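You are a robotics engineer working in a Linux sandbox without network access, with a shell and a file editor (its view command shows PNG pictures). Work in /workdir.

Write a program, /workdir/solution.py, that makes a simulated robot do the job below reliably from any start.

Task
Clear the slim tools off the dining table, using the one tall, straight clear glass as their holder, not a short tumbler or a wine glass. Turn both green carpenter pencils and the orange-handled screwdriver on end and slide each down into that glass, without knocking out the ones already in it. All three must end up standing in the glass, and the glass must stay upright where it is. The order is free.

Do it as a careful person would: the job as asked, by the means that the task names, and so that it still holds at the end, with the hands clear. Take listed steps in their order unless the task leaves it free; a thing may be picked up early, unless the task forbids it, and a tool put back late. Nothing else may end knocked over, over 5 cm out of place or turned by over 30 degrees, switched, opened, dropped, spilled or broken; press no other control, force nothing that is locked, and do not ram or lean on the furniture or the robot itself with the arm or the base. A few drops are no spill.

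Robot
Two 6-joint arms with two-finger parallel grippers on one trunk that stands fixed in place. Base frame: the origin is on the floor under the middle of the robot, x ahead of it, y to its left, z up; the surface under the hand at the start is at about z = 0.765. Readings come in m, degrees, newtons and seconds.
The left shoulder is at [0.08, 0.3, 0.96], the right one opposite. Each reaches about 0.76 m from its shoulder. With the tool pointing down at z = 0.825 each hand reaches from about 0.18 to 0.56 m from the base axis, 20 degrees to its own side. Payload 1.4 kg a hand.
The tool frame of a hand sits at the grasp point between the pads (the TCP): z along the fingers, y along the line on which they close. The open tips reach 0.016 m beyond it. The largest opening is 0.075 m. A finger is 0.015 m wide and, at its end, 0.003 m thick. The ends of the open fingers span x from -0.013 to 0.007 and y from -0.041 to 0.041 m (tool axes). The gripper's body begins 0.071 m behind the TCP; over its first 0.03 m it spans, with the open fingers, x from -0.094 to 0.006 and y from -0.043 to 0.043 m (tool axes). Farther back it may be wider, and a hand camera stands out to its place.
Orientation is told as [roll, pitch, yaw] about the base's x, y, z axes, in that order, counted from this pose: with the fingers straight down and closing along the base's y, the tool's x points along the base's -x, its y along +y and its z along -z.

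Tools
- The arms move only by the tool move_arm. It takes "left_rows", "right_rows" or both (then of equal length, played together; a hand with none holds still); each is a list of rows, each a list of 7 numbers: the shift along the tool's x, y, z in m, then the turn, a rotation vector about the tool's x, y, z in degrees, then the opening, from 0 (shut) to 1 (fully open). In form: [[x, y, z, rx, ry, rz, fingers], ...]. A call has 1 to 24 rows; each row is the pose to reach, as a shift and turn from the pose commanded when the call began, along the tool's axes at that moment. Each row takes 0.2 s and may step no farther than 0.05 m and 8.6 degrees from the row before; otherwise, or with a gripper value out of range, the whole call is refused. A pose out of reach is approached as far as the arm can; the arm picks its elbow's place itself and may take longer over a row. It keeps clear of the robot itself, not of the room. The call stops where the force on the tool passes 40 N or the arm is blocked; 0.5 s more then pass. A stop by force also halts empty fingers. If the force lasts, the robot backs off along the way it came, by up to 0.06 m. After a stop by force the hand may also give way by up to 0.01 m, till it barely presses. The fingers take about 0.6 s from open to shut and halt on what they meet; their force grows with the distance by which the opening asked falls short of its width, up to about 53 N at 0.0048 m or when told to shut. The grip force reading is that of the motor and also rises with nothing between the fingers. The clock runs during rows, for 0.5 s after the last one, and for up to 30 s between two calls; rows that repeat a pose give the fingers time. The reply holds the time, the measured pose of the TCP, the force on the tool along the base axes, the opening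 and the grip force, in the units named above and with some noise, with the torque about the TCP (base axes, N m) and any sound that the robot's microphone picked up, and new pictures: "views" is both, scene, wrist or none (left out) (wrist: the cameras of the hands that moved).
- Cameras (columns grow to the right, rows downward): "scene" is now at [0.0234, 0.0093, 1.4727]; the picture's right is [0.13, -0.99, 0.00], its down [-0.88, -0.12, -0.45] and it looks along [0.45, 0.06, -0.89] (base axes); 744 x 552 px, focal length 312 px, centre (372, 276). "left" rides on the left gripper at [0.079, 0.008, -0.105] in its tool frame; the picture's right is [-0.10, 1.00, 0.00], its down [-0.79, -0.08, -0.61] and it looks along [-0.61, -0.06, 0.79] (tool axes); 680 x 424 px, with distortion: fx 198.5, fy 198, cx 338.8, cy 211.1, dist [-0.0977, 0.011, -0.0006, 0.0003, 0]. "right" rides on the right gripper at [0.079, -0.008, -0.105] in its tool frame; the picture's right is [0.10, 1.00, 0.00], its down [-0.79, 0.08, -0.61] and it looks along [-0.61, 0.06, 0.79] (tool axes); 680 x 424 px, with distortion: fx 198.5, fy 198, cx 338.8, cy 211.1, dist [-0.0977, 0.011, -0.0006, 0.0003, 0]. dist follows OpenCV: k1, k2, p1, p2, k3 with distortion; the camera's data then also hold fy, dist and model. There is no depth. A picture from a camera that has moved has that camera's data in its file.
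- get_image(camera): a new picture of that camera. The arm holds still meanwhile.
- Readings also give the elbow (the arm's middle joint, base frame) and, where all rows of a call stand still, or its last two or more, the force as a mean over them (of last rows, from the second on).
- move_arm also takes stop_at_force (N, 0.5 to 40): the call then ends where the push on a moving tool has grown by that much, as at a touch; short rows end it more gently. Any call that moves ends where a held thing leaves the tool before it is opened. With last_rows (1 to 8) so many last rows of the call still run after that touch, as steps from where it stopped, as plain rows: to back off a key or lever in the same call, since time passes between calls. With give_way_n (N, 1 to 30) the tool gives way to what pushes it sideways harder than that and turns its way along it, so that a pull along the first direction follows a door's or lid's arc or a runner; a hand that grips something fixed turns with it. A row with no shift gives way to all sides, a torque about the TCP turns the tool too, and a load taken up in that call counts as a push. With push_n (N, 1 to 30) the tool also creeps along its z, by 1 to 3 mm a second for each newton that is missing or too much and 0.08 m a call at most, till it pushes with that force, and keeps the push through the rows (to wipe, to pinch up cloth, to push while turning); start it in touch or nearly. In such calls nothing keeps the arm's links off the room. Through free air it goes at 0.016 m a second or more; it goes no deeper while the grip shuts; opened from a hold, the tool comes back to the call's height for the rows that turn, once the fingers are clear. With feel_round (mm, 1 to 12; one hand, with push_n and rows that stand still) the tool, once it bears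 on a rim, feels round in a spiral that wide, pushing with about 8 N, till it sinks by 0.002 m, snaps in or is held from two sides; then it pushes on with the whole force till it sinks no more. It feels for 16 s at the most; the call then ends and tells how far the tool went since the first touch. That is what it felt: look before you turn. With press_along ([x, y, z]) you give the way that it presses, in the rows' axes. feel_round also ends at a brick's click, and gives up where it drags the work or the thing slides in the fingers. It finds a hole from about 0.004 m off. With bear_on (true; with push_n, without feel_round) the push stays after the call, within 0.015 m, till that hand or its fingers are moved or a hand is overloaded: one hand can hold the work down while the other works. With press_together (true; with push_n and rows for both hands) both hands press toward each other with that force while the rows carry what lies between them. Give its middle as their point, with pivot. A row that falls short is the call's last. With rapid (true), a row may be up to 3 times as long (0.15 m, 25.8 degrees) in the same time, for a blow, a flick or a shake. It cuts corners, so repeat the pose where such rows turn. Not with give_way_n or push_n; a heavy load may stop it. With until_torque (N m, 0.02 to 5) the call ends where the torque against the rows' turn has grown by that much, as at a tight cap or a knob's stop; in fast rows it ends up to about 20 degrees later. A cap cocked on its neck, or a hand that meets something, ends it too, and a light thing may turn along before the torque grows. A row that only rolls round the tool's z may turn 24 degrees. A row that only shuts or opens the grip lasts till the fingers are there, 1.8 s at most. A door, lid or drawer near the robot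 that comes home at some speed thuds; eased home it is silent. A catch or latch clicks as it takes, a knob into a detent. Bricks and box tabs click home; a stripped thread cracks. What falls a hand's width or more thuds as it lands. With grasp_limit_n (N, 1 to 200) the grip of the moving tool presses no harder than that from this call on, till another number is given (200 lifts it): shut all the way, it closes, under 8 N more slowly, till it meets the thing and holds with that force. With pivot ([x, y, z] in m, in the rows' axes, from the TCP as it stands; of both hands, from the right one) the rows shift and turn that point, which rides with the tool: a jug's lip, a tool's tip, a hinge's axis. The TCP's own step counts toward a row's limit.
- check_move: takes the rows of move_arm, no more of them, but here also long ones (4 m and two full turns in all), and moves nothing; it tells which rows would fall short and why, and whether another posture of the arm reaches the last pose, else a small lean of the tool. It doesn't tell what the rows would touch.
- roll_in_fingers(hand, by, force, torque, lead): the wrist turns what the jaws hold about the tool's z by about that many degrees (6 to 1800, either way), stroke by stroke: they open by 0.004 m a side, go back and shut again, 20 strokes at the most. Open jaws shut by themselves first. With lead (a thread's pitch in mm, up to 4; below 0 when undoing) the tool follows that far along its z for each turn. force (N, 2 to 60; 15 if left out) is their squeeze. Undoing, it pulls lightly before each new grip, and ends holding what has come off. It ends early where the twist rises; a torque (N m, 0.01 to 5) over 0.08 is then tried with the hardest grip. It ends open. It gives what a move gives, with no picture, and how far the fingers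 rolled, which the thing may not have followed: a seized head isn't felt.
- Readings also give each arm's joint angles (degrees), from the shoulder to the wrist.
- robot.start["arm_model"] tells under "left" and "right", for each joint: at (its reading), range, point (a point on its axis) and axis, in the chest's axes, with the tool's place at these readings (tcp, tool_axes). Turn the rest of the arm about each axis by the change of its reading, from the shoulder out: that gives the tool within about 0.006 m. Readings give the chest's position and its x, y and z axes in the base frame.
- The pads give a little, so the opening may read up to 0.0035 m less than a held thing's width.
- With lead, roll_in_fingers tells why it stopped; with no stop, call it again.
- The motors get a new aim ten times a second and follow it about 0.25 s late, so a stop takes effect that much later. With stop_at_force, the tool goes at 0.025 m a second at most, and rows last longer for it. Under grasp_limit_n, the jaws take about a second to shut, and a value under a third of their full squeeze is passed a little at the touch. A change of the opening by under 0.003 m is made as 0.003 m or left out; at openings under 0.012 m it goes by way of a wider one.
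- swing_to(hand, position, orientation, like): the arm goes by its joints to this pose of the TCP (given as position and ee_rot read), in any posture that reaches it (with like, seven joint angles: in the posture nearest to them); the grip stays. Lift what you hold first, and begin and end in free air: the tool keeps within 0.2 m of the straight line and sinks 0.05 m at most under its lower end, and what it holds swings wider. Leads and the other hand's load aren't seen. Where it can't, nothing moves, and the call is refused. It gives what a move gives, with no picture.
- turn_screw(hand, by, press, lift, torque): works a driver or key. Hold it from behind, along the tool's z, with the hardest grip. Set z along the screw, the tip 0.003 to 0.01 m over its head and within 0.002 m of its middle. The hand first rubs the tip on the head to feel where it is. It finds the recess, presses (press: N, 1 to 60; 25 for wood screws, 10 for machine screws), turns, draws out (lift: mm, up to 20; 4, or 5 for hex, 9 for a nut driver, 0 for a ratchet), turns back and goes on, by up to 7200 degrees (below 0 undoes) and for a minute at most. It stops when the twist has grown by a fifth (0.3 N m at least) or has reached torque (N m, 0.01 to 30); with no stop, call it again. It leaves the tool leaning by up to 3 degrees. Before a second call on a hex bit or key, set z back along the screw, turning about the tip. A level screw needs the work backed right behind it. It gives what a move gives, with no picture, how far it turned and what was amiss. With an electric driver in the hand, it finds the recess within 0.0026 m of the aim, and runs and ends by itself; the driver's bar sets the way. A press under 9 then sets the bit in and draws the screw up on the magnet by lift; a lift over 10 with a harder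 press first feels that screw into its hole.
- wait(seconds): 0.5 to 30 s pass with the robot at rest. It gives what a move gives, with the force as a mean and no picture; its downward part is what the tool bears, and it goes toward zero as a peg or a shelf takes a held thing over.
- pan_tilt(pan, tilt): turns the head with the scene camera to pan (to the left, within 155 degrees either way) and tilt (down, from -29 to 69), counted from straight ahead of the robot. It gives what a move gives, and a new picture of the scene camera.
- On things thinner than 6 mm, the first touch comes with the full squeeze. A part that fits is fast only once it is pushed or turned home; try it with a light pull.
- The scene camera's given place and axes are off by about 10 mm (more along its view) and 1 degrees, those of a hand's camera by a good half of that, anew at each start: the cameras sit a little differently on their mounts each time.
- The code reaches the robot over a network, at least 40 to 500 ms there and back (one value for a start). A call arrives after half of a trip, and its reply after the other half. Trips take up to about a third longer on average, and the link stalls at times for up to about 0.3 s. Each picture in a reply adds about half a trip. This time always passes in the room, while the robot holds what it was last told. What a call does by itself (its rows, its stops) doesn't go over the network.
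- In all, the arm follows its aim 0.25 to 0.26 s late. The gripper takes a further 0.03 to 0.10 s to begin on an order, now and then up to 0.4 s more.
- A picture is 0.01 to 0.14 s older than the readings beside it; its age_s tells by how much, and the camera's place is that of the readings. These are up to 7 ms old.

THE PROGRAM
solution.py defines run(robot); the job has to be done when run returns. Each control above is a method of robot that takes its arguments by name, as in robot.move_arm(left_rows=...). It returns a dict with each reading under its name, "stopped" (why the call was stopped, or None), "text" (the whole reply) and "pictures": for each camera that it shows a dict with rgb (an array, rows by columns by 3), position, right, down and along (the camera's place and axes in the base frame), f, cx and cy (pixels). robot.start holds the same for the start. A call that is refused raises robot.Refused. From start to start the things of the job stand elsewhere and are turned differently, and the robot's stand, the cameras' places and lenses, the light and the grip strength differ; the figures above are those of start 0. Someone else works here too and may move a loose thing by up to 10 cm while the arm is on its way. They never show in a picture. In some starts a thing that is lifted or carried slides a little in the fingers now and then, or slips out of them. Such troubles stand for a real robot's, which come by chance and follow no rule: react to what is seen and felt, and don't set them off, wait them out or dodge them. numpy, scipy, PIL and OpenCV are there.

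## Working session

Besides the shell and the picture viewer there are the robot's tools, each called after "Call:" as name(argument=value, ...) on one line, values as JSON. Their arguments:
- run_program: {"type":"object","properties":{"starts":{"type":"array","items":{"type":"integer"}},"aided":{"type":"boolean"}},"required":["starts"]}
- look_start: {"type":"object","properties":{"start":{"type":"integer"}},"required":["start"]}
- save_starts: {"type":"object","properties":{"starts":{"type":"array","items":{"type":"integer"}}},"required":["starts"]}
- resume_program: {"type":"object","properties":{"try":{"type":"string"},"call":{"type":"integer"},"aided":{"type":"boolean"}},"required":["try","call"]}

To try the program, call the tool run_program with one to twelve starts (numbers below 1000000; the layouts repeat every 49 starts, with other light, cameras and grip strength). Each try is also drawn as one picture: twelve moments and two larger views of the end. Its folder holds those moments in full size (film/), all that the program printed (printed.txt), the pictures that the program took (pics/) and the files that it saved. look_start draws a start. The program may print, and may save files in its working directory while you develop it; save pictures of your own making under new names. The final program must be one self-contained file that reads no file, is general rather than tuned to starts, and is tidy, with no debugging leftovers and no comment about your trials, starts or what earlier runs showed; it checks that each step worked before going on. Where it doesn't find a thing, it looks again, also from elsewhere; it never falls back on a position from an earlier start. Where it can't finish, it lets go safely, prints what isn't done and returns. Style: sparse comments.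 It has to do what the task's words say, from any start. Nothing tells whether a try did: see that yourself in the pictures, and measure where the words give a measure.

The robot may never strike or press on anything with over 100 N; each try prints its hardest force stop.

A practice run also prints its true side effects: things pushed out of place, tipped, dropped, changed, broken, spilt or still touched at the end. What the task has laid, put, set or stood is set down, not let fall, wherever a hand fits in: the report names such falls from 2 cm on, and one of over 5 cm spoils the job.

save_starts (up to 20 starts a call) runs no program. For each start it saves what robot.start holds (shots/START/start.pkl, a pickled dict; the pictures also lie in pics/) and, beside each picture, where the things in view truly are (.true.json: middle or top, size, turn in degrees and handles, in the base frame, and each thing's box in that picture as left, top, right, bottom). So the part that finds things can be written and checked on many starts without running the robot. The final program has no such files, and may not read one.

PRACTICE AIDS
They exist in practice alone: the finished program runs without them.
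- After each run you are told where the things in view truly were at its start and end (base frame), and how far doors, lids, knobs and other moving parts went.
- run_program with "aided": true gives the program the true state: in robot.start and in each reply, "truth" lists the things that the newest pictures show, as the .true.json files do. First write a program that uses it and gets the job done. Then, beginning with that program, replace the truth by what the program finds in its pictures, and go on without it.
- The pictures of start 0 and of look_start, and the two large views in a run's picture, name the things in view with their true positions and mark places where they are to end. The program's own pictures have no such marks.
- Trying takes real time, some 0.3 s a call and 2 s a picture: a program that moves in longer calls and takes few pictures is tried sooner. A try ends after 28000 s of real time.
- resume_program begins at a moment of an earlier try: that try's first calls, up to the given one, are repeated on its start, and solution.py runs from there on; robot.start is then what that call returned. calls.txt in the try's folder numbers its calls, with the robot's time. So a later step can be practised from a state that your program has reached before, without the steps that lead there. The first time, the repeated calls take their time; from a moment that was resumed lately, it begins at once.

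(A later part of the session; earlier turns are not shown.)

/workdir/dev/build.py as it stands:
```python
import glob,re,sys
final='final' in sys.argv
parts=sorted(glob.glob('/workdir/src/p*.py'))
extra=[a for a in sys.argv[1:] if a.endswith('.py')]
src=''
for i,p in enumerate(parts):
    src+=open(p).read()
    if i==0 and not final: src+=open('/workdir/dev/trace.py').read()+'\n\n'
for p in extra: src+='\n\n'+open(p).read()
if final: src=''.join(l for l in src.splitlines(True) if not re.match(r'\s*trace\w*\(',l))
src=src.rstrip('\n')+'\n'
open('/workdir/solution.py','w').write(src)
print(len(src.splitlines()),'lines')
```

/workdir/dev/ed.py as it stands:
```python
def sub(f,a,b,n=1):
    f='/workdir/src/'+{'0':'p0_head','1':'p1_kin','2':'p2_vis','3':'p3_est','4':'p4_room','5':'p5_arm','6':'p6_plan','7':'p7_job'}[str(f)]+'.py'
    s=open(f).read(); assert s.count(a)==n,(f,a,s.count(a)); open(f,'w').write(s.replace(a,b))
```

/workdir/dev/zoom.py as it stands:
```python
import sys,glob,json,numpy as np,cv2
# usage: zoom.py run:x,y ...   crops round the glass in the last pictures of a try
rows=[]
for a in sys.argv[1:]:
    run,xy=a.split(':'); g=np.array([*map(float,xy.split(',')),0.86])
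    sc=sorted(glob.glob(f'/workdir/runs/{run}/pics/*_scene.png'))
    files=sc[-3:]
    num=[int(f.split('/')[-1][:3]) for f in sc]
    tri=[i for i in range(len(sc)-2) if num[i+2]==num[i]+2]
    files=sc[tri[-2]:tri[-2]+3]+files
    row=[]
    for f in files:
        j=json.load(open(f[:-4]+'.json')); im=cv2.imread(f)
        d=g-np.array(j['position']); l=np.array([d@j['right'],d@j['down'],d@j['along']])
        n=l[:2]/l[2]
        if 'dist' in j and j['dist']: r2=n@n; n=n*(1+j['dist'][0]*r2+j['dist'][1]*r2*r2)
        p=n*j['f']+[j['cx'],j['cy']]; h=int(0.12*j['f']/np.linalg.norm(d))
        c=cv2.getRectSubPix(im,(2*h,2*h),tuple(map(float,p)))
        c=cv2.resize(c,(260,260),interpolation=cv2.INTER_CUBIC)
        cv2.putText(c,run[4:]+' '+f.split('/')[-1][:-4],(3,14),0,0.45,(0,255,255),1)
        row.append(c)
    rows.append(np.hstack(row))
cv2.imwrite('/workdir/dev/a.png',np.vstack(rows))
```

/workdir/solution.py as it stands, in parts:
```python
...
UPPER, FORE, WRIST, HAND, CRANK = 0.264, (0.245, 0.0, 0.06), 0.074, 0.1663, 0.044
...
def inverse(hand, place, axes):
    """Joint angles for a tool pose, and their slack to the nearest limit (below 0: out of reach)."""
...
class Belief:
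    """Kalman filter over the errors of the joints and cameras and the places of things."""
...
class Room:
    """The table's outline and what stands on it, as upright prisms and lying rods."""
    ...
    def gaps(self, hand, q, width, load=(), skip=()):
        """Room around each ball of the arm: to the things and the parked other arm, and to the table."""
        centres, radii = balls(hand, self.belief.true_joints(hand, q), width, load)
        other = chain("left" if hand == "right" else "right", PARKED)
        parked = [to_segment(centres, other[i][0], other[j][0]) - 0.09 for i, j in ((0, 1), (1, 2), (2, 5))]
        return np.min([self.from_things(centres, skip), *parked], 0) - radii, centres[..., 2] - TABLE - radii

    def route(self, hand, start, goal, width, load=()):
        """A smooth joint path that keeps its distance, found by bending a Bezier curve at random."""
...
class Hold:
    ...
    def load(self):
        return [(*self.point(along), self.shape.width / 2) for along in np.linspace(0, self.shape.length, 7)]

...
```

View /workdir/dev/a.png

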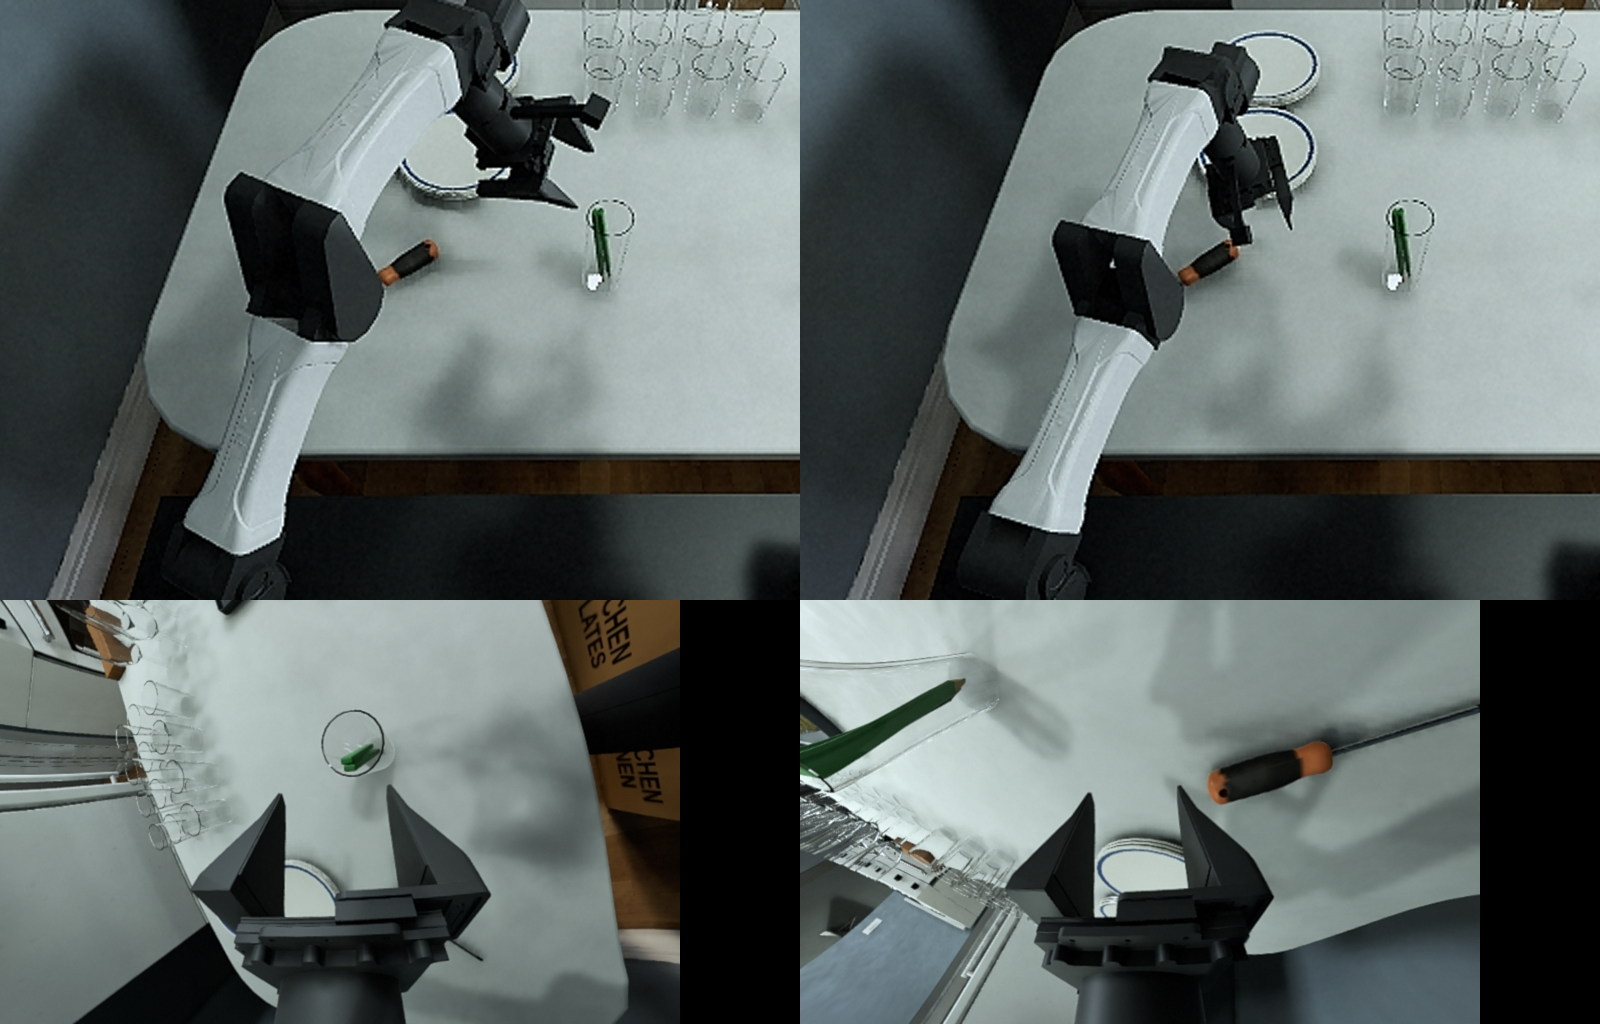

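```bash
cd /workdir; OMP_NUM_THREADS=1 python3 - <<'E'
import json,glob,numpy as np
import solution as S
def q_of(f,hand):
    j=json.load(open(f))
    s=1 if hand=='left' else -1
    cam=np.array([[-0.10*s,1,0],[-0.79,-0.08*s,-0.61],[-0.61,-0.06*s,0.79]]).T
    u,_,vt=np.linalg.svd(cam); cam=u@vt
    A=np.array([j['right'],j['down'],j['along']]).T@cam.T
    p=np.array(j['position'])-A@[0.079,0.008*s,-0.105]
    return S.inverse(hand,p,A)
st=np.arctan2(S.FORE[0],S.FORE[2])
for f in ['runs/038_start116015/pics/177_left','runs/038_start116015/pics/181_left','runs/039_start116015/pics/193_left','runs/038_start116015/pics/190_left','runs/038_start116015/pics/193_left']:
    q,sl=q_of(f+'.json','left'); print(f,np.degrees(q).round(0),'bend',np.degrees(q[2]+st).round(0))
b=[]
for f in glob.glob('runs/03[3478]_*/pics/*_left.json')+glob.glob('runs/03[3478]_*/pics/*_right.json'):
    if 'true' in f: continue
    h='left' if 'left' in f else 'right'
    q,sl=q_of(f,h); b.append(np.degrees(q[2]+st))
print(len(b),np.percentile(b,[0,0.5,1,2,5,10,25,50]).round(0))
E
```

```text
runs/038_start116015/pics/177_left [ -29.   46.  -44.   60.  -26. -105.] bend 32.0
runs/038_start116015/pics/181_left [-26.  49. -47.  59. -24. -98.] bend 30.0
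runs/039_start116015/pics/193_left [-16.  65. -57.  65. -11. -29.] bend 19.0
runs/038_start116015/pics/190_left [-16.  38. -36.  62.   2.  28.] bend 41.0
runs/038_start116015/pics/193_left [-14.  64. -52.  70.  -2.  38.] bend 24.0
1570 [11. 17. 19. 21. 27. 35. 52. 74.]
```

```bash
cd /workdir/dev; python3 - <<'E'
from ed import sub
sub(4, """            if len(load):
                toll += 30""", """            # The force reading is unreliable when the elbow is nearly straight.
            toll += 8 * np.clip(-0.7 - paths[..., 2], 0, None)
            if len(load):
                toll += 30""")
E
cd ..; python3 dev/build.py final; diff solution.py dev/final_037.py; OMP_NUM_THREADS=1 python3 - <<'E'
import numpy as np,pickle,glob,importlib.util
def load(p,n):
    s=importlib.util.spec_from_file_location(n,p); m=importlib.util.module_from_spec(s); s.loader.exec_module(m); return m
start=pickle.load(open(sorted(glob.glob('shots/*/start.pkl'))[0],'rb'))
for p in ('dev/final_037.py','solution.py'):
    S=load(p,'m'); b=S.Belief(start); r=S.Room(b); r.glass=np.array([0.519,-0.09,0])
    st=np.arctan2(S.FORE[0],S.FORE[2])
    for a,g in (([-26,49,-47,59,-24,-98],[-14,64,-52,70,-2,38]),([0,-40,0,25,0,0],[-14,64,-52,70,-2,38]),([-14,64,-52,70,-2,38],[-40,30,-10,-10,-30,0])):
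        path=r.route('left',np.radians(a),np.radians(g),0.075)
        t,tb=r.gaps('left',path,0.075)
        print(p,np.degrees(path[::4,2]+st).round(0),'gap',t.min().round(3),tb.min().round(3))
E
```

```text
1738 lines
724,725d723
<             # The force reading is unreliable when the elbow is nearly straight.
<             toll += 8 * np.clip(-0.7 - paths[..., 2], 0, None)
dev/final_037.py [29. 25. 20. 15. 11.  9.  8. 10. 13. 19.] gap 0.042 0.048
dev/final_037.py [76. 73. 70. 67. 62. 58. 53. 46. 39. 31.] gap 0.021 0.053
dev/final_037.py [24. 29. 33. 38. 42. 46. 50. 54. 58. 63.] gap 0.041 0.053
solution.py [29. 35. 37. 38. 37. 36. 36. 35. 33. 29.] gap 0.042 0.039
solution.py [76. 74. 70. 66. 62. 57. 52. 46. 40. 32.] gap 0.021 0.053
solution.py [24. 30. 34. 39. 43. 47. 51. 55. 59. 63.] gap 0.041 0.053
```

```bash
cd /workdir; awk 'length>120' solution.py; grep -n "trace\|truth\|open(" solution.py; python3 -m py_compile solution.py && echo ok; cp solution.py dev/final_040.py; rm -rf src_v7; cp -r src src_v7
```

```text
ok
```

Call:
run_program(starts=[504111,319865,866273,329304,292166,316618,615821,480244,35130,580447,666690,267000])

```text
start 504111: the program ran to its end; ended at 556 s after 257 calls; force stops 0; side effects: none; picture: runs/040_start504111/film.png
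truly, at the start (base frame, m): carpenter pencil middle [0.321, -0.123, 0.768], turned 20.0 degrees; tall glass middle [0.422, 0.181, 0.84], turned -83.0 degrees; carpenter pencil middle [0.326, -0.244, 0.768], turned -174.0 degrees; cross screwdriver middle [0.513, 0.368, 0.78], turned 144.0 degrees; vegetable oil bottle middle [0.6, -0.586, 0.905], turned 101.0 degrees; lid middle [0.6, -0.586, 1.036], turned 101.0 degrees; elderflower bottle middle [0.6, -0.674, 0.918], turned 109.0 degrees; blue-rimmed plate middle [0.785, 0.1, 0.786], turned 89.0 degrees; blue-rimmed plate middle [0.784, 0.1, 0.78], turned 91.0 degrees
truly, at the end (base frame, m): carpenter pencil middle [0.422, 0.166, 0.847], turned 17.0 degrees; tall glass middle [0.422, 0.181, 0.84], turned -83.0 degrees; cross screwdriver middle [0.413, 0.183, 0.878], turned -57.0 degrees
Setback: the right arm was stopped: stopped in row 7 (right hand): the held thing left the tool; the commanded pose is now the measured one
Setback: the left arm was stopped: stopped in row 5 (left hand): the held thing left the tool; the commanded pose is now the measured one
All three stand in the glass.

start 319865: the program ran to its end; ended at 418 s after 181 calls; force stops 0; side effects: none; picture: runs/040_start319865/film.png
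truly, at the start (base frame, m): carpenter pencil middle [0.215, -0.35, 0.768], turned -27.0 degrees; tall glass middle [0.301, -0.188, 0.84], turned -39.0 degrees; carpenter pencil middle [0.087, -0.51, 0.768], turned -3.0 degrees; cross screwdriver middle [0.474, -0.158, 0.78], turned -79.0 degrees; blue-rimmed plate middle [0.697, -0.414, 0.786], turned 44.0 degrees; blue-rimmed plate middle [0.696, -0.413, 0.78], turned 46.0 degrees; blue-rimmed plate middle [0.697, -0.413, 0.773], turned 46.0 degrees; tumbler middle [0.602, -0.687, 0.813], turned 46.0 degrees
truly, at the end (base frame, m): tall glass middle [0.301, -0.188, 0.84], turned -39.0 degrees; cross screwdriver middle [0.293, -0.188, 0.879], turned -87.0 degrees
All three stand in the glass.

start 866273: the program ran to its end; ended at 820 s after 384 calls; force stops 0; side effects: none; picture: runs/040_start866273/film.png
truly, at the start (base frame, m): carpenter pencil middle [0.57, -0.048, 0.768], turned 26.0 degrees; tall glass middle [0.481, 0.089, 0.84], turned 64.0 degrees; carpenter pencil middle [0.783, -0.216, 0.768], turned -165.0 degrees; cross screwdriver middle [0.476, 0.279, 0.78], turned -30.0 degrees; blue-rimmed plate middle [0.661, 0.449, 0.786], turned 134.0 degrees; blue-rimmed plate middle [0.66, 0.449, 0.78], turned 136.0 degrees; blue-rimmed plate middle [0.66, 0.449, 0.773], turned 136.0 degrees
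truly, at the end (base frame, m): carpenter pencil middle [0.486, 0.08, 0.846], turned 61.0 degrees; tall glass middle [0.483, 0.085, 0.84], turned 72.0 degrees; carpenter pencil middle [0.49, 0.072, 0.847], turned -160.0 degrees; cross screwdriver middle [0.47, 0.087, 0.878], turned -92.0 degrees
Setback: the screwdriver did not slide down
Setback: the left arm was stopped: it fell short
All three stand in the glass.

start 329304: the program ran to its end; ended at 554 s after 230 calls; force stops 0; side effects: none; picture: runs/040_start329304/film.png
truly, at the start (base frame, m): carpenter pencil middle [0.475, -0.067, 0.768], turned -45.0 degrees; tall glass middle [0.517, 0.063, 0.84], turned -30.0 degrees; carpenter pencil middle [0.292, -0.197, 0.768], turned 170.0 degrees; cross screwdriver middle [0.738, 0.25, 0.78], turned 160.0 degrees; vegetable oil bottle middle [0.328, -0.52, 0.905], turned 56.0 degrees; elderflower bottle middle [0.266, -0.583, 0.918], turned 64.0 degrees; lid middle [0.266, -0.583, 1.06], turned 64.0 degrees; bottle tray middle [0.233, -0.615, 0.775], turned 45.0 degrees; wine glass middle [0.51, -0.675, 0.852], turned 48.0 degrees; condiment bottle middle [0.204, -0.645, 0.885], turned 40.0 degrees; tumbler middle [0.647, -0.632, 0.813], turned 51.0 degrees; tumbler middle [0.715, -0.572, 0.813], turned 51.0 degrees; wine glass middle [0.451, -0.733, 0.852], turned 47.0 degrees; tumbler middle [0.779, -0.505, 0.813], turned 47.0 degrees
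truly, at the end (base frame, m): carpenter pencil middle [0.505, 0.068, 0.847], turned -37.0 degrees; tall glass middle [0.517, 0.063, 0.84], turned -31.0 degrees; cross screwdriver middle [0.524, 0.06, 0.879], turned -114.0 degrees; lid middle [0.328, -0.52, 1.036], turned 56.0 degrees; lid middle [0.266, -0.583, 1.06], turned 64.0 degrees
All three stand in the glass.

start 292166: the program ran to its end; ended at 702 s after 314 calls; force stops 0; side effects: none; picture: runs/040_start292166/film.png
truly, at the start (base frame, m): carpenter pencil middle [0.336, 0.129, 0.768], turned 19.0 degrees; tall glass middle [0.318, 0.24, 0.84], turned -39.0 degrees; carpenter pencil middle [0.567, 0.122, 0.768], turned 73.0 degrees; cross screwdriver middle [0.207, 0.518, 0.78], turned -5.0 degrees; blue-rimmed plate middle [0.414, 0.697, 0.786], turned 134.0 degrees; blue-rimmed plate middle [0.413, 0.696, 0.78], turned 136.0 degrees; blue-rimmed plate middle [0.413, 0.697, 0.773], turned 136.0 degrees; tumbler middle [0.687, 0.602, 0.813], turned 136.0 degrees; tumbler middle [0.753, 0.532, 0.813], turned 137.0 degrees; vegetable oil bottle middle [0.768, 0.081, 0.905], turned 146.0 degrees
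truly, at the end (base frame, m): carpenter pencil middle [0.32, 0.255, 0.847], turned -22.0 degrees; tall glass middle [0.32, 0.241, 0.84], turned -43.0 degrees; carpenter pencil middle [0.314, 0.244, 0.847], turned -28.0 degrees; cross screwdriver middle [0.317, 0.238, 0.877], turned 12.0 degrees
Setback: the right arm was stopped: stopped in row 5 (right hand): the held thing left the tool; the commanded pose is now the measured one
Setback: the left arm was stopped: stopped in row 5 (left hand): the held thing left the tool; the commanded pose is now the measured one
All three stand in the glass.

start 316618: the program ran to its end; ended at 685 s after 268 calls; force stops 0; side effects: none; picture: runs/040_start316618/film.png
truly, at the start (base frame, m): carpenter pencil middle [0.233, -0.13, 0.768], turned -102.0 degrees; tall glass middle [0.321, -0.195, 0.84], turned -148.0 degrees; carpenter pencil middle [0.225, -0.384, 0.768], turned 123.0 degrees; cross screwdriver middle [0.526, 0.05, 0.78], turned 171.0 degrees; blue-rimmed plate middle [0.626, -0.414, 0.786], turned 44.0 degrees; blue-rimmed plate middle [0.625, -0.413, 0.78], turned 46.0 degrees; blue-rimmed plate middle [0.626, -0.413, 0.773], turned 46.0 degrees; tumbler middle [0.531, -0.687, 0.813], turned 46.0 degrees
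truly, at the end (base frame, m): carpenter pencil middle [0.326, -0.186, 0.847], turned -122.0 degrees; tall glass middle [0.321, -0.195, 0.84], turned -148.0 degrees; carpenter pencil middle [0.319, -0.192, 0.846], turned -75.0 degrees; cross screwdriver middle [0.311, -0.193, 0.879], turned 46.0 degrees
Setback: the left arm was stopped: stopped in row 12 (left hand): the held thing left the tool; the commanded pose is now the measured one
Setback: the screwdriver cannot be brought to the glass as it is held
Setback: the screwdriver cannot be brought to the glass as it is held
Setback: the screwdriver cannot be brought to the glass as it is held
All three stand in the glass.

start 615821: the program ran to its end; ended at 484 s after 223 calls; force stops 0; side effects: none; picture: runs/040_start615821/film.png
truly, at the start (base frame, m): carpenter pencil middle [0.501, -0.152, 0.768], turned -54.0 degrees; tall glass middle [0.433, -0.004, 0.84], turned 106.0 degrees; carpenter pencil middle [0.322, -0.19, 0.768], turned 118.0 degrees; cross screwdriver middle [0.593, 0.22, 0.78], turned 79.0 degrees; vegetable oil bottle middle [0.187, -0.591, 0.905], turned 56.0 degrees; tumbler middle [0.638, -0.576, 0.813], turned 47.0 degrees; tumbler middle [0.708, -0.51, 0.813], turned 46.0 degrees; tumbler middle [0.574, -0.643, 0.813], turned 51.0 degrees; blue-rimmed plate middle [0.803, -0.237, 0.786], turned 44.0 degrees; tumbler middle [0.505, -0.703, 0.813], turned 51.0 degrees; blue-rimmed plate middle [0.802, -0.236, 0.78], turned 46.0 degrees; blue-rimmed plate middle [0.803, -0.236, 0.773], turned 46.0 degrees; elderflower bottle middle [0.124, -0.653, 0.918], turned 64.0 degrees; wine glass middle [0.369, -0.746, 0.852], turned 48.0 degrees
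truly, at the end (base frame, m): carpenter pencil middle [0.447, -0.005, 0.847], turned -136.0 degrees; tall glass middle [0.433, -0.004, 0.84], turned 105.0 degrees; carpenter pencil middle [0.436, 0.008, 0.847], turned -107.0 degrees; cross screwdriver middle [0.428, -0.011, 0.879], turned 78.0 degrees
All three stand in the glass.

start 480244: the program ran to its end; ended at 422 s after 166 calls; force stops 0; side effects: none; picture: runs/040_start480244/film.png
truly, at the start (base frame, m): carpenter pencil middle [0.426, -0.093, 0.768], turned -23.0 degrees; tall glass middle [0.475, 0.075, 0.84], turned 123.0 degrees; carpenter pencil middle [0.348, -0.199, 0.768], turned 75.0 degrees; cross screwdriver middle [0.572, 0.21, 0.78], turned 24.0 degrees; vegetable oil bottle middle [0.328, -0.45, 0.905], turned 56.0 degrees; elderflower bottle middle [0.266, -0.512, 0.918], turned 64.0 degrees; bottle tray middle [0.233, -0.544, 0.775], turned 45.0 degrees; wine glass middle [0.51, -0.605, 0.852], turned 48.0 degrees; condiment bottle middle [0.204, -0.574, 0.885], turned 40.0 degrees; lid middle [0.204, -0.574, 0.996], turned 40.0 degrees; wine glass middle [0.451, -0.662, 0.852], turned 47.0 degrees; tumbler middle [0.647, -0.562, 0.813], turned 51.0 degrees; tumbler middle [0.715, -0.502, 0.813], turned 51.0 degrees; wine glass middle [0.569, -0.664, 0.852], turned 49.0 degrees; tumbler middle [0.779, -0.434, 0.813], turned 47.0 degrees; balsamic bottle middle [0.141, -0.636, 0.913], turned 35.0 degrees
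truly, at the end (base frame, m): tall glass middle [0.475, 0.075, 0.84], turned 123.0 degrees; cross screwdriver middle [0.634, 0.106, 0.777], turned 24.0 degrees; lid middle [0.328, -0.45, 1.036], turned 56.0 degrees; lid middle [0.266, -0.512, 1.06], turned 64.0 degrees
Setback: the screwdriver is not in the fingers
All three stand in the glass.

start 35130: the program ran to its end; ended at 735 s after 291 calls; force stops 0; side effects: none; picture: runs/040_start35130/film.png
truly, at the start (base frame, m): carpenter pencil middle [0.688, -0.053, 0.768], turned 55.0 degrees; tall glass middle [0.53, 0.034, 0.84], turned -102.0 degrees; carpenter pencil middle [0.729, -0.262, 0.768], turned 156.0 degrees; cross screwdriver middle [0.315, 0.319, 0.78], turned 3.0 degrees; blue-rimmed plate middle [0.661, 0.449, 0.786], turned 134.0 degrees; blue-rimmed plate middle [0.66, 0.449, 0.78], turned 136.0 degrees; blue-rimmed plate middle [0.66, 0.449, 0.773], turned 136.0 degrees
truly, at the end (base frame, m): carpenter pencil middle [0.539, 0.029, 0.847], turned 169.0 degrees; tall glass middle [0.53, 0.034, 0.84], turned -103.0 degrees; carpenter pencil middle [0.531, 0.03, 0.846], turned 123.0 degrees; cross screwdriver middle [0.522, 0.038, 0.877], turned 77.0 degrees
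All three stand in the glass.

start 580447: the program ran to its end; ended at 568 s after 241 calls; force stops 0; side effects: none; picture: runs/040_start580447/film.png
truly, at the start (base frame, m): carpenter pencil middle [0.215, -0.35, 0.768], turned -27.0 degrees; tall glass middle [0.301, -0.188, 0.84], turned -39.0 degrees; carpenter pencil middle [0.087, -0.51, 0.768], turned -3.0 degrees; cross screwdriver middle [0.474, -0.158, 0.78], turned -79.0 degrees; blue-rimmed plate middle [0.697, -0.414, 0.786], turned 44.0 degrees; blue-rimmed plate middle [0.696, -0.413, 0.78], turned 46.0 degrees; blue-rimmed plate middle [0.697, -0.413, 0.773], turned 46.0 degrees; tumbler middle [0.602, -0.687, 0.813], turned 46.0 degrees
truly, at the end (base frame, m): carpenter pencil middle [0.302, -0.183, 0.847], turned -112.0 degrees; tall glass middle [0.301, -0.188, 0.84], turned -39.0 degrees; cross screwdriver middle [0.294, -0.194, 0.878], turned -62.0 degrees
Setback: the right arm was stopped: stopped in row 1 (right hand): the held thing left the tool; the commanded pose is now the measured one
All three stand in the glass.

start 666690: the program ran to its end; ended at 703 s after 279 calls; force stops 0; side effects: none; picture: runs/040_start666690/film.png
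truly, at the start (base frame, m): carpenter pencil middle [0.43, -0.318, 0.768], turned 36.0 degrees; tall glass middle [0.485, -0.073, 0.84], turned -82.0 degrees; carpenter pencil middle [0.268, -0.445, 0.768], turned -86.0 degrees; cross screwdriver middle [0.352, 0.161, 0.78], turned -107.0 degrees; vegetable oil bottle middle [0.55, -0.586, 0.905], turned 101.0 degrees; lid middle [0.55, -0.586, 1.036], turned 101.0 degrees; elderflower bottle middle [0.55, -0.674, 0.918], turned 109.0 degrees; blue-rimmed plate middle [0.735, 0.1, 0.786], turned 89.0 degrees; blue-rimmed plate middle [0.734, 0.1, 0.78], turned 91.0 degrees; blue-rimmed plate middle [0.734, 0.101, 0.773], turned 91.0 degrees; lid middle [0.55, -0.674, 1.06], turned 109.0 degrees
truly, at the end (base frame, m): carpenter pencil middle [0.494, -0.075, 0.847], turned -127.0 degrees; tall glass middle [0.485, -0.073, 0.84], turned -82.0 degrees; carpenter pencil middle [0.491, -0.063, 0.847], turned -112.0 degrees; cross screwdriver middle [0.475, -0.066, 0.878], turned -98.0 degrees
Setback: the right arm was stopped: stopped in row 6 (right hand): the held thing left the tool; the commanded pose is now the measured one
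Setback: the left arm was stopped: stopped in row 5 (left hand): the held thing left the tool; the commanded pose is now the measured one
Setback: the left arm was stopped: stopped in row 5 (left hand): the held thing left the tool; the commanded pose is now the measured one
Setback: the screwdriver is not in line with the glass
All three stand in the glass.

start 267000: the program ran to its end; ended at 508 s after 210 calls; force stops 0; side effects: none; picture: runs/040_start267000/film.png
truly, at the start (base frame, m): carpenter pencil middle [0.321, -0.123, 0.768], turned 20.0 degrees; tall glass middle [0.422, 0.181, 0.84], turned -83.0 degrees; carpenter pencil middle [0.326, -0.244, 0.768], turned -174.0 degrees; cross screwdriver middle [0.513, 0.368, 0.78], turned 144.0 degrees; vegetable oil bottle middle [0.6, -0.586, 0.905], turned 101.0 degrees; lid middle [0.6, -0.586, 1.036], turned 101.0 degrees; elderflower bottle middle [0.6, -0.674, 0.918], turned 109.0 degrees
truly, at the end (base frame, m): carpenter pencil middle [0.426, 0.194, 0.848], turned 115.0 degrees; tall glass middle [0.422, 0.181, 0.84], turned -83.0 degrees; carpenter pencil middle [0.419, 0.187, 0.847], turned -66.0 degrees; cross screwdriver middle [0.429, 0.183, 0.878], turned -163.0 degrees
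All three stand in the glass.
```

```bash
cd /workdir; cat runs/040_start480244/calls.txt | awk '{printf "%s %s %s| ", $1,$2,substr($4,1,1)} END{print ""}' | cut -c1300-; ls runs/040_start480244/pics | grep png | sed 's/.png//' | tail -22 | tr '\n' ' '; OMP_NUM_THREADS=1 python3 dev/zoom.py 040_start480244:0.475,0.075; cp dev/a.png dev/b.png
```

```text
m| 112 259.9 m| 113 261.1 m| 114 262.2 m| 115 263.7 m| 116 265.2 m| 117 266.9 m| 118 272.6 m| 119 278.1 m| 120 282.8 m| 121 285.5 w| 122 285.6 g| 123 291.8 m| 124 296.5 m| 125 298.2 p| 126 300.5 p| 127 302.4 p| 128 306.3 m| 129 308.4 p| 130 311.9 m| 131 325.0 m| 132 329.2 m| 133 331.9 w| 134 332.1 g| 135 335.1 m| 136 337.8 w| 137 338.0 g| 138 350.5 m| 139 354.0 m| 140 356.4 p| 141 359.3 w| 142 359.5 g| 143 369.5 m| 144 372.2 w| 145 372.3 g| 146 381.4 m| 147 384.1 w| 148 384.3 g| 149 385.7 m| 150 388.4 w| 151 388.6 g| 152 390.6 m| 153 392.1 m| 154 393.4 m| 155 395.1 m| 156 396.4 m| 157 397.9 m| 158 399.4 m| 159 403.5 m| 160 407.0 m| 161 408.4 p| 162 410.7 p| 163 412.5 p| 164 416.3 m| 165 418.4 p| 166 421.9 m| 
115_scene 116_right 119_scene 120_right 128_scene 129_right 146_left 149_scene 150_scene 151_scene 153_scene 159_left 162_left 166_scene 168_left 171_left 175_left 178_left 189_scene 190_scene 191_scene 193_scene 
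```

View /workdir/runs/040_start480244/film.png

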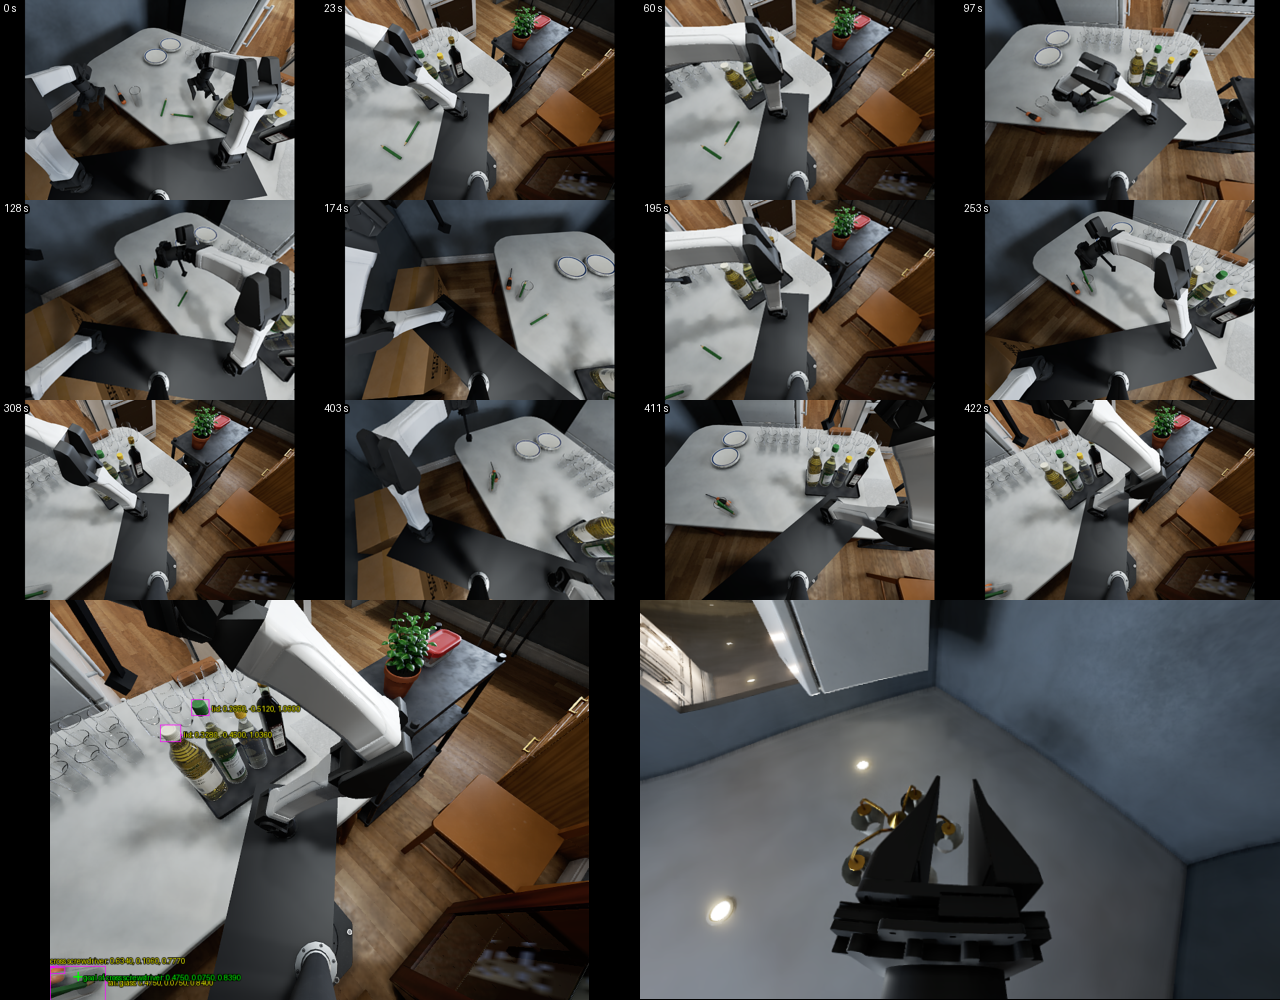

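```bash
cd /workdir; python3 - <<'E'
import cv2,numpy as np
d='runs/040_start480244/pics/'
ims=[cv2.resize(cv2.imread(d+f+'.png'),(510,318)) for f in ['168_left','171_left','175_left']]
ims2=[cv2.resize(cv2.imread(d+'178_left.png'),(510,318))]
for f,(x,y) in (('166_scene',(330,120)),('191_scene',(320,130))):
    ims2.append(cv2.resize(cv2.imread(d+f+'.png')[y-50:y+162,x-170:x+170],(510,318),interpolation=cv2.INTER_CUBIC))
b=cv2.resize(cv2.imread('dev/b.png'),(1530,255))
cv2.imwrite('dev/a.png',np.vstack([np.hstack(ims),np.hstack(ims2),b]))
E
```

```text
(no output)
```

View /workdir/dev/a.png

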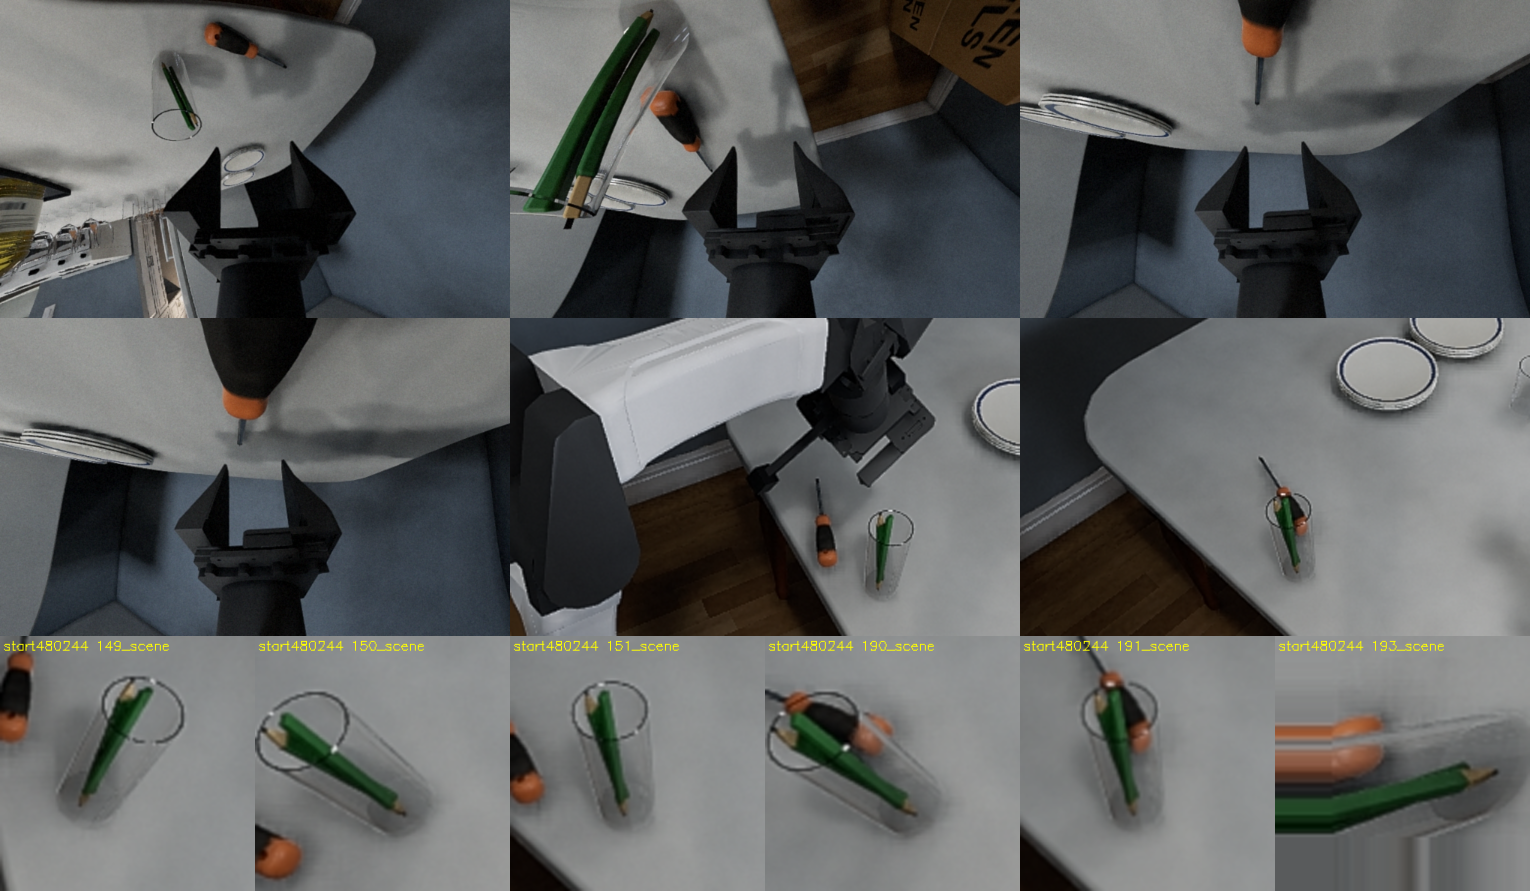

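```bash
cd /workdir; cat > solution.py <<'E'
def run(robot):
    print(robot.start["text"][:520])
    robot.get_image(camera="scene")
    robot.get_image(camera="left")
E
ls dev/*.py | tr '\n' ' '; cat dev/trace.py | head -60
```

```text
dev/bad.py dev/build.py dev/common.py dev/crops.py dev/ed.py dev/exp1.py dev/exp1_body.py dev/exp2.py dev/exp3.py dev/exp4.py dev/exp5.py dev/final_029.py dev/final_033.py dev/final_037.py dev/final_040.py dev/fit1.py dev/intoglass.py dev/k0.py dev/kin.py dev/list.py dev/nudge.py dev/rec.py dev/relerr.py dev/replay.py dev/shadow.py dev/sheet.py dev/slips.py dev/sumup.py dev/t1.py dev/t10.py dev/t11.py dev/t12.py dev/t13.py dev/t14.py dev/t15.py dev/t16.py dev/t17.py dev/t18.py dev/t19.py dev/t2.py dev/t20.py dev/t21.py dev/t22.py dev/t3.py dev/t4.py dev/t5.py dev/t6.py dev/t7.py dev/t8.py dev/t9.py dev/tops.py dev/trace.py dev/tt.py dev/vis.py dev/x16.py dev/x17.py dev/x18.py dev/x19.py dev/x20.py dev/x21.py dev/x30.py dev/x31.py dev/x32.py dev/x33.py dev/y1.py dev/y2.py dev/y3.py dev/y4.py dev/y5.py dev/y6.py dev/y7.py dev/zoom.py import pickle as _pickle, time as _time
_T = dict(log=open("log.txt", "w"), truth=None, time=0.0, calls=0, t0=_time.process_time())
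np.set_printoptions(precision=4, suppress=True, linewidth=200)
def trace(*a):
    print(f"[{_T['calls']:3d} {_T['time']:6.1f}]", *[round(float(x), 4) if isinstance(x, (float, np.floating)) else x for x in a], file=_T["log"], flush=True)
def trace_note(reply):
    _T["time"] = reply.get("time", _T["time"]); _T["calls"] += 1
    if "truth" in reply: _T["truth"] = reply["truth"]
    with open("replies.pkl", "ab") as f:
        _pickle.dump({k: (v if k != "pictures" else {c: {a: b for a, b in d.items() if a != "rgb"} for c, d in v.items()}) for k, v in reply.items()}, f)
def trace_reply(arm, reply, aim):
    trace_note(reply)
    q = joints(arm.hand, reply); p = forward(arm.hand, q)[0]
    trace("   move", arm.hand[0], p.round(3), "lag", ((p - forward(arm.hand, aim)[0]) * 1000).round(1), "q", np.degrees(q).round(0), "w", reply[arm.hand + "_width"], "F", reply[arm.hand + "_force"], reply["stopped"] or "", ("SOUND " + str(reply.get("sound"))) if reply.get("sound") else "")
def trace_true(name):
    out = []
    for t in _T["truth"] or []:
        if name in t["name"]: out.append(t)
    return out
def _true_line(t, kind):
    import math
    y, p = math.radians(t["yaw"]), math.radians(t.get("tilt", 0) or 0)
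    return np.array(t["centre"]), np.array([math.cos(y), math.sin(y), 0])
def trace_belief(job, what, seen):
    out = []
    for tool in job.tools:
        butt, way = tool.line(job.belief); mid = butt + way * tool.shape.length / 2
        ts = trace_true(tool.kind)
        if ts:
            t = min(ts, key=lambda t: np.linalg.norm(np.array(t["centre"]) - mid)); c, w = _true_line(t, tool.kind)
            out.append(f"{tool.name}: {((mid - c)[:2] * 1000).round(0)} {np.degrees(np.arctan2(np.cross(w, way)[2], w @ way)):.0f}d")
        else: out.append(f"{tool.name}: at {mid[:2].round(3)}")
    if job.room.glass is not None:
        ts = trace_true("tall glass")
        out.append(f"glass {((job.belief['glass'] - ts[0]['centre'][:2]) * 1000).round(0)}" if ts else f"glass at {job.belief['glass'].round(3)}")
    trace("  look", what, seen, "|", " | ".join(out))
def trace_hold(job):
    arm, kind = job.carried[:2]
    hold = job.hold(); p, R = job.pose(arm); mid = p + R @ hold.point(hold.shape.length / 2); way = R @ hold.way
    ts = trace_true(kind); s = ""
    if ts:
        t = min(ts, key=lambda t: np.linalg.norm(np.array(t["centre"]) - mid))
        s = f"mid err {((mid - t['centre']) * 1000).round(0)} true tilt {t.get('tilt')} yaw {t['yaw']} mine tilt {np.degrees(np.arcsin(abs(way[2]))):.0f} yaw {np.degrees(np.arctan2(way[1], way[0])):.0f}"
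    g = trace_true("tall glass")
    trace("   hold", (hold.state * [1000, 1000, 1000, 57.3, 57.3]).round(1), s, *((g[0]["centre"], g[0].get("tilt")) if g else ()))
def trace_room(job):
    r = job.room
    img = np.zeros(r.inland.shape + (3,), np.uint8); img[r.inland > 0] = 110; img[~r.seen] //= 2
    for (f, _), c in zip(r.prisms[::-1], ((255, 200, 0), (0, 255, 255), (0, 0, 255))): img[f == 0] = c
    for a, b, _ in r.rods.values():
        cv2.line(img, *[tuple(((p[:2] - r.CORNER) / r.CELL)[::-1].astype(int).tolist()) for p in (a, b)], (0, 255, 0), 2)
    if r.glass is not None: cv2.circle(img, tuple(((r.glass[:2] - r.CORNER) / r.CELL)[::-1].astype(int).tolist()), 6, (255, 255, 255), 1)
    cv2.imwrite(f"room_{_T['calls']:03d}.png", img[::-1, ::-1])
```

Call:
resume_program(try="040_start480244", call=155)

```text
start 480244: the program ran to its end; ended at 396 s after 2 calls; force stops 0; side effects: screwdriver is still touched; picture: runs/041_start480244/film.png
truly, at the start (base frame, m): carpenter pencil middle [0.426, -0.093, 0.768], turned -23.0 degrees; tall glass middle [0.475, 0.075, 0.84], turned 123.0 degrees; carpenter pencil middle [0.348, -0.199, 0.768], turned 75.0 degrees; cross screwdriver middle [0.572, 0.21, 0.78], turned 24.0 degrees; vegetable oil bottle middle [0.328, -0.45, 0.905], turned 56.0 degrees; elderflower bottle middle [0.266, -0.512, 0.918], turned 64.0 degrees; bottle tray middle [0.233, -0.544, 0.775], turned 45.0 degrees; wine glass middle [0.51, -0.605, 0.852], turned 48.0 degrees; condiment bottle middle [0.204, -0.574, 0.885], turned 40.0 degrees; lid middle [0.204, -0.574, 0.996], turned 40.0 degrees; wine glass middle [0.451, -0.662, 0.852], turned 47.0 degrees; tumbler middle [0.647, -0.562, 0.813],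 turned 51.0 degrees; tumbler middle [0.715, -0.502, 0.813], turned 51.0 degrees; wine glass middle [0.569, -0.664, 0.852], turned 49.0 degrees; tumbler middle [0.779, -0.434, 0.813], turned 47.0 degrees; balsamic bottle middle [0.141, -0.636, 0.913], turned 35.0 degrees
truly, at the end (base frame, m): carpenter pencil middle [0.478, 0.079, 0.846], turned -171.0 degrees; tall glass middle [0.475, 0.075, 0.84], turned 123.0 degrees; carpenter pencil middle [0.484, 0.085, 0.847], turned 56.0 degrees; cross screwdriver middle [0.634, 0.106, 0.777], turned 24.0 degrees; blue-rimmed plate middle [0.944, -0.095, 0.78], turned 46.0 degrees; blue-rimmed plate middle [0.944, -0.094, 0.773], turned 46.0 degrees; blue-rimmed plate middle [0.944, -0.096, 0.786], turned 44.0 degrees
time: 395.1
left_position: [0.6914, 0.1443, 0.7876]
left_ee_rot: [-15.9, -43.7, 40.4]
left_force: [2.1, -0.2, 3.4]
left_mean force: [0.51, -0.28, 2.56]
left_moment: [-0.18, 0.2, 0.03]
left_width: 0.0
left_finger_force: 37.6
left_joint angles: [17.6, 73.4, 0.0, 40.7, 25.9, 114.7, 42.5]
left_elbow: [0.3202, 0.2172, 1.035]
right_position: [0.2966, -0.3005, 1.3931]
right_ee_rot: [177.7, -74.7, -178.1]
right_force: [-0.3, -0.2, 0.3]
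right_mean force: [-0.07, -0.23, -0.71]
right_moment: [0.01, -0.06, 0.02]
right_width: 0
```

```bash
cd /workdir; cp dev/final_040.py solution.py; python3 - <<'E'
import cv2,numpy as np,glob
fs=sorted(glob.glob('runs/041*/pics/*.png')); print(fs)
a=cv2.imread([f for f in fs if 'scene' in f][-1]); b=cv2.imread([f for f in fs if 'left' in f][-1])
cv2.imwrite('dev/a.png',np.hstack([cv2.resize(a[40:252,250:590],(680,424),interpolation=cv2.INTER_CUBIC),b]))
E
```

```text
['runs/041_start480244/pics/193_scene.png', 'runs/041_start480244/pics/194_left.png']
```

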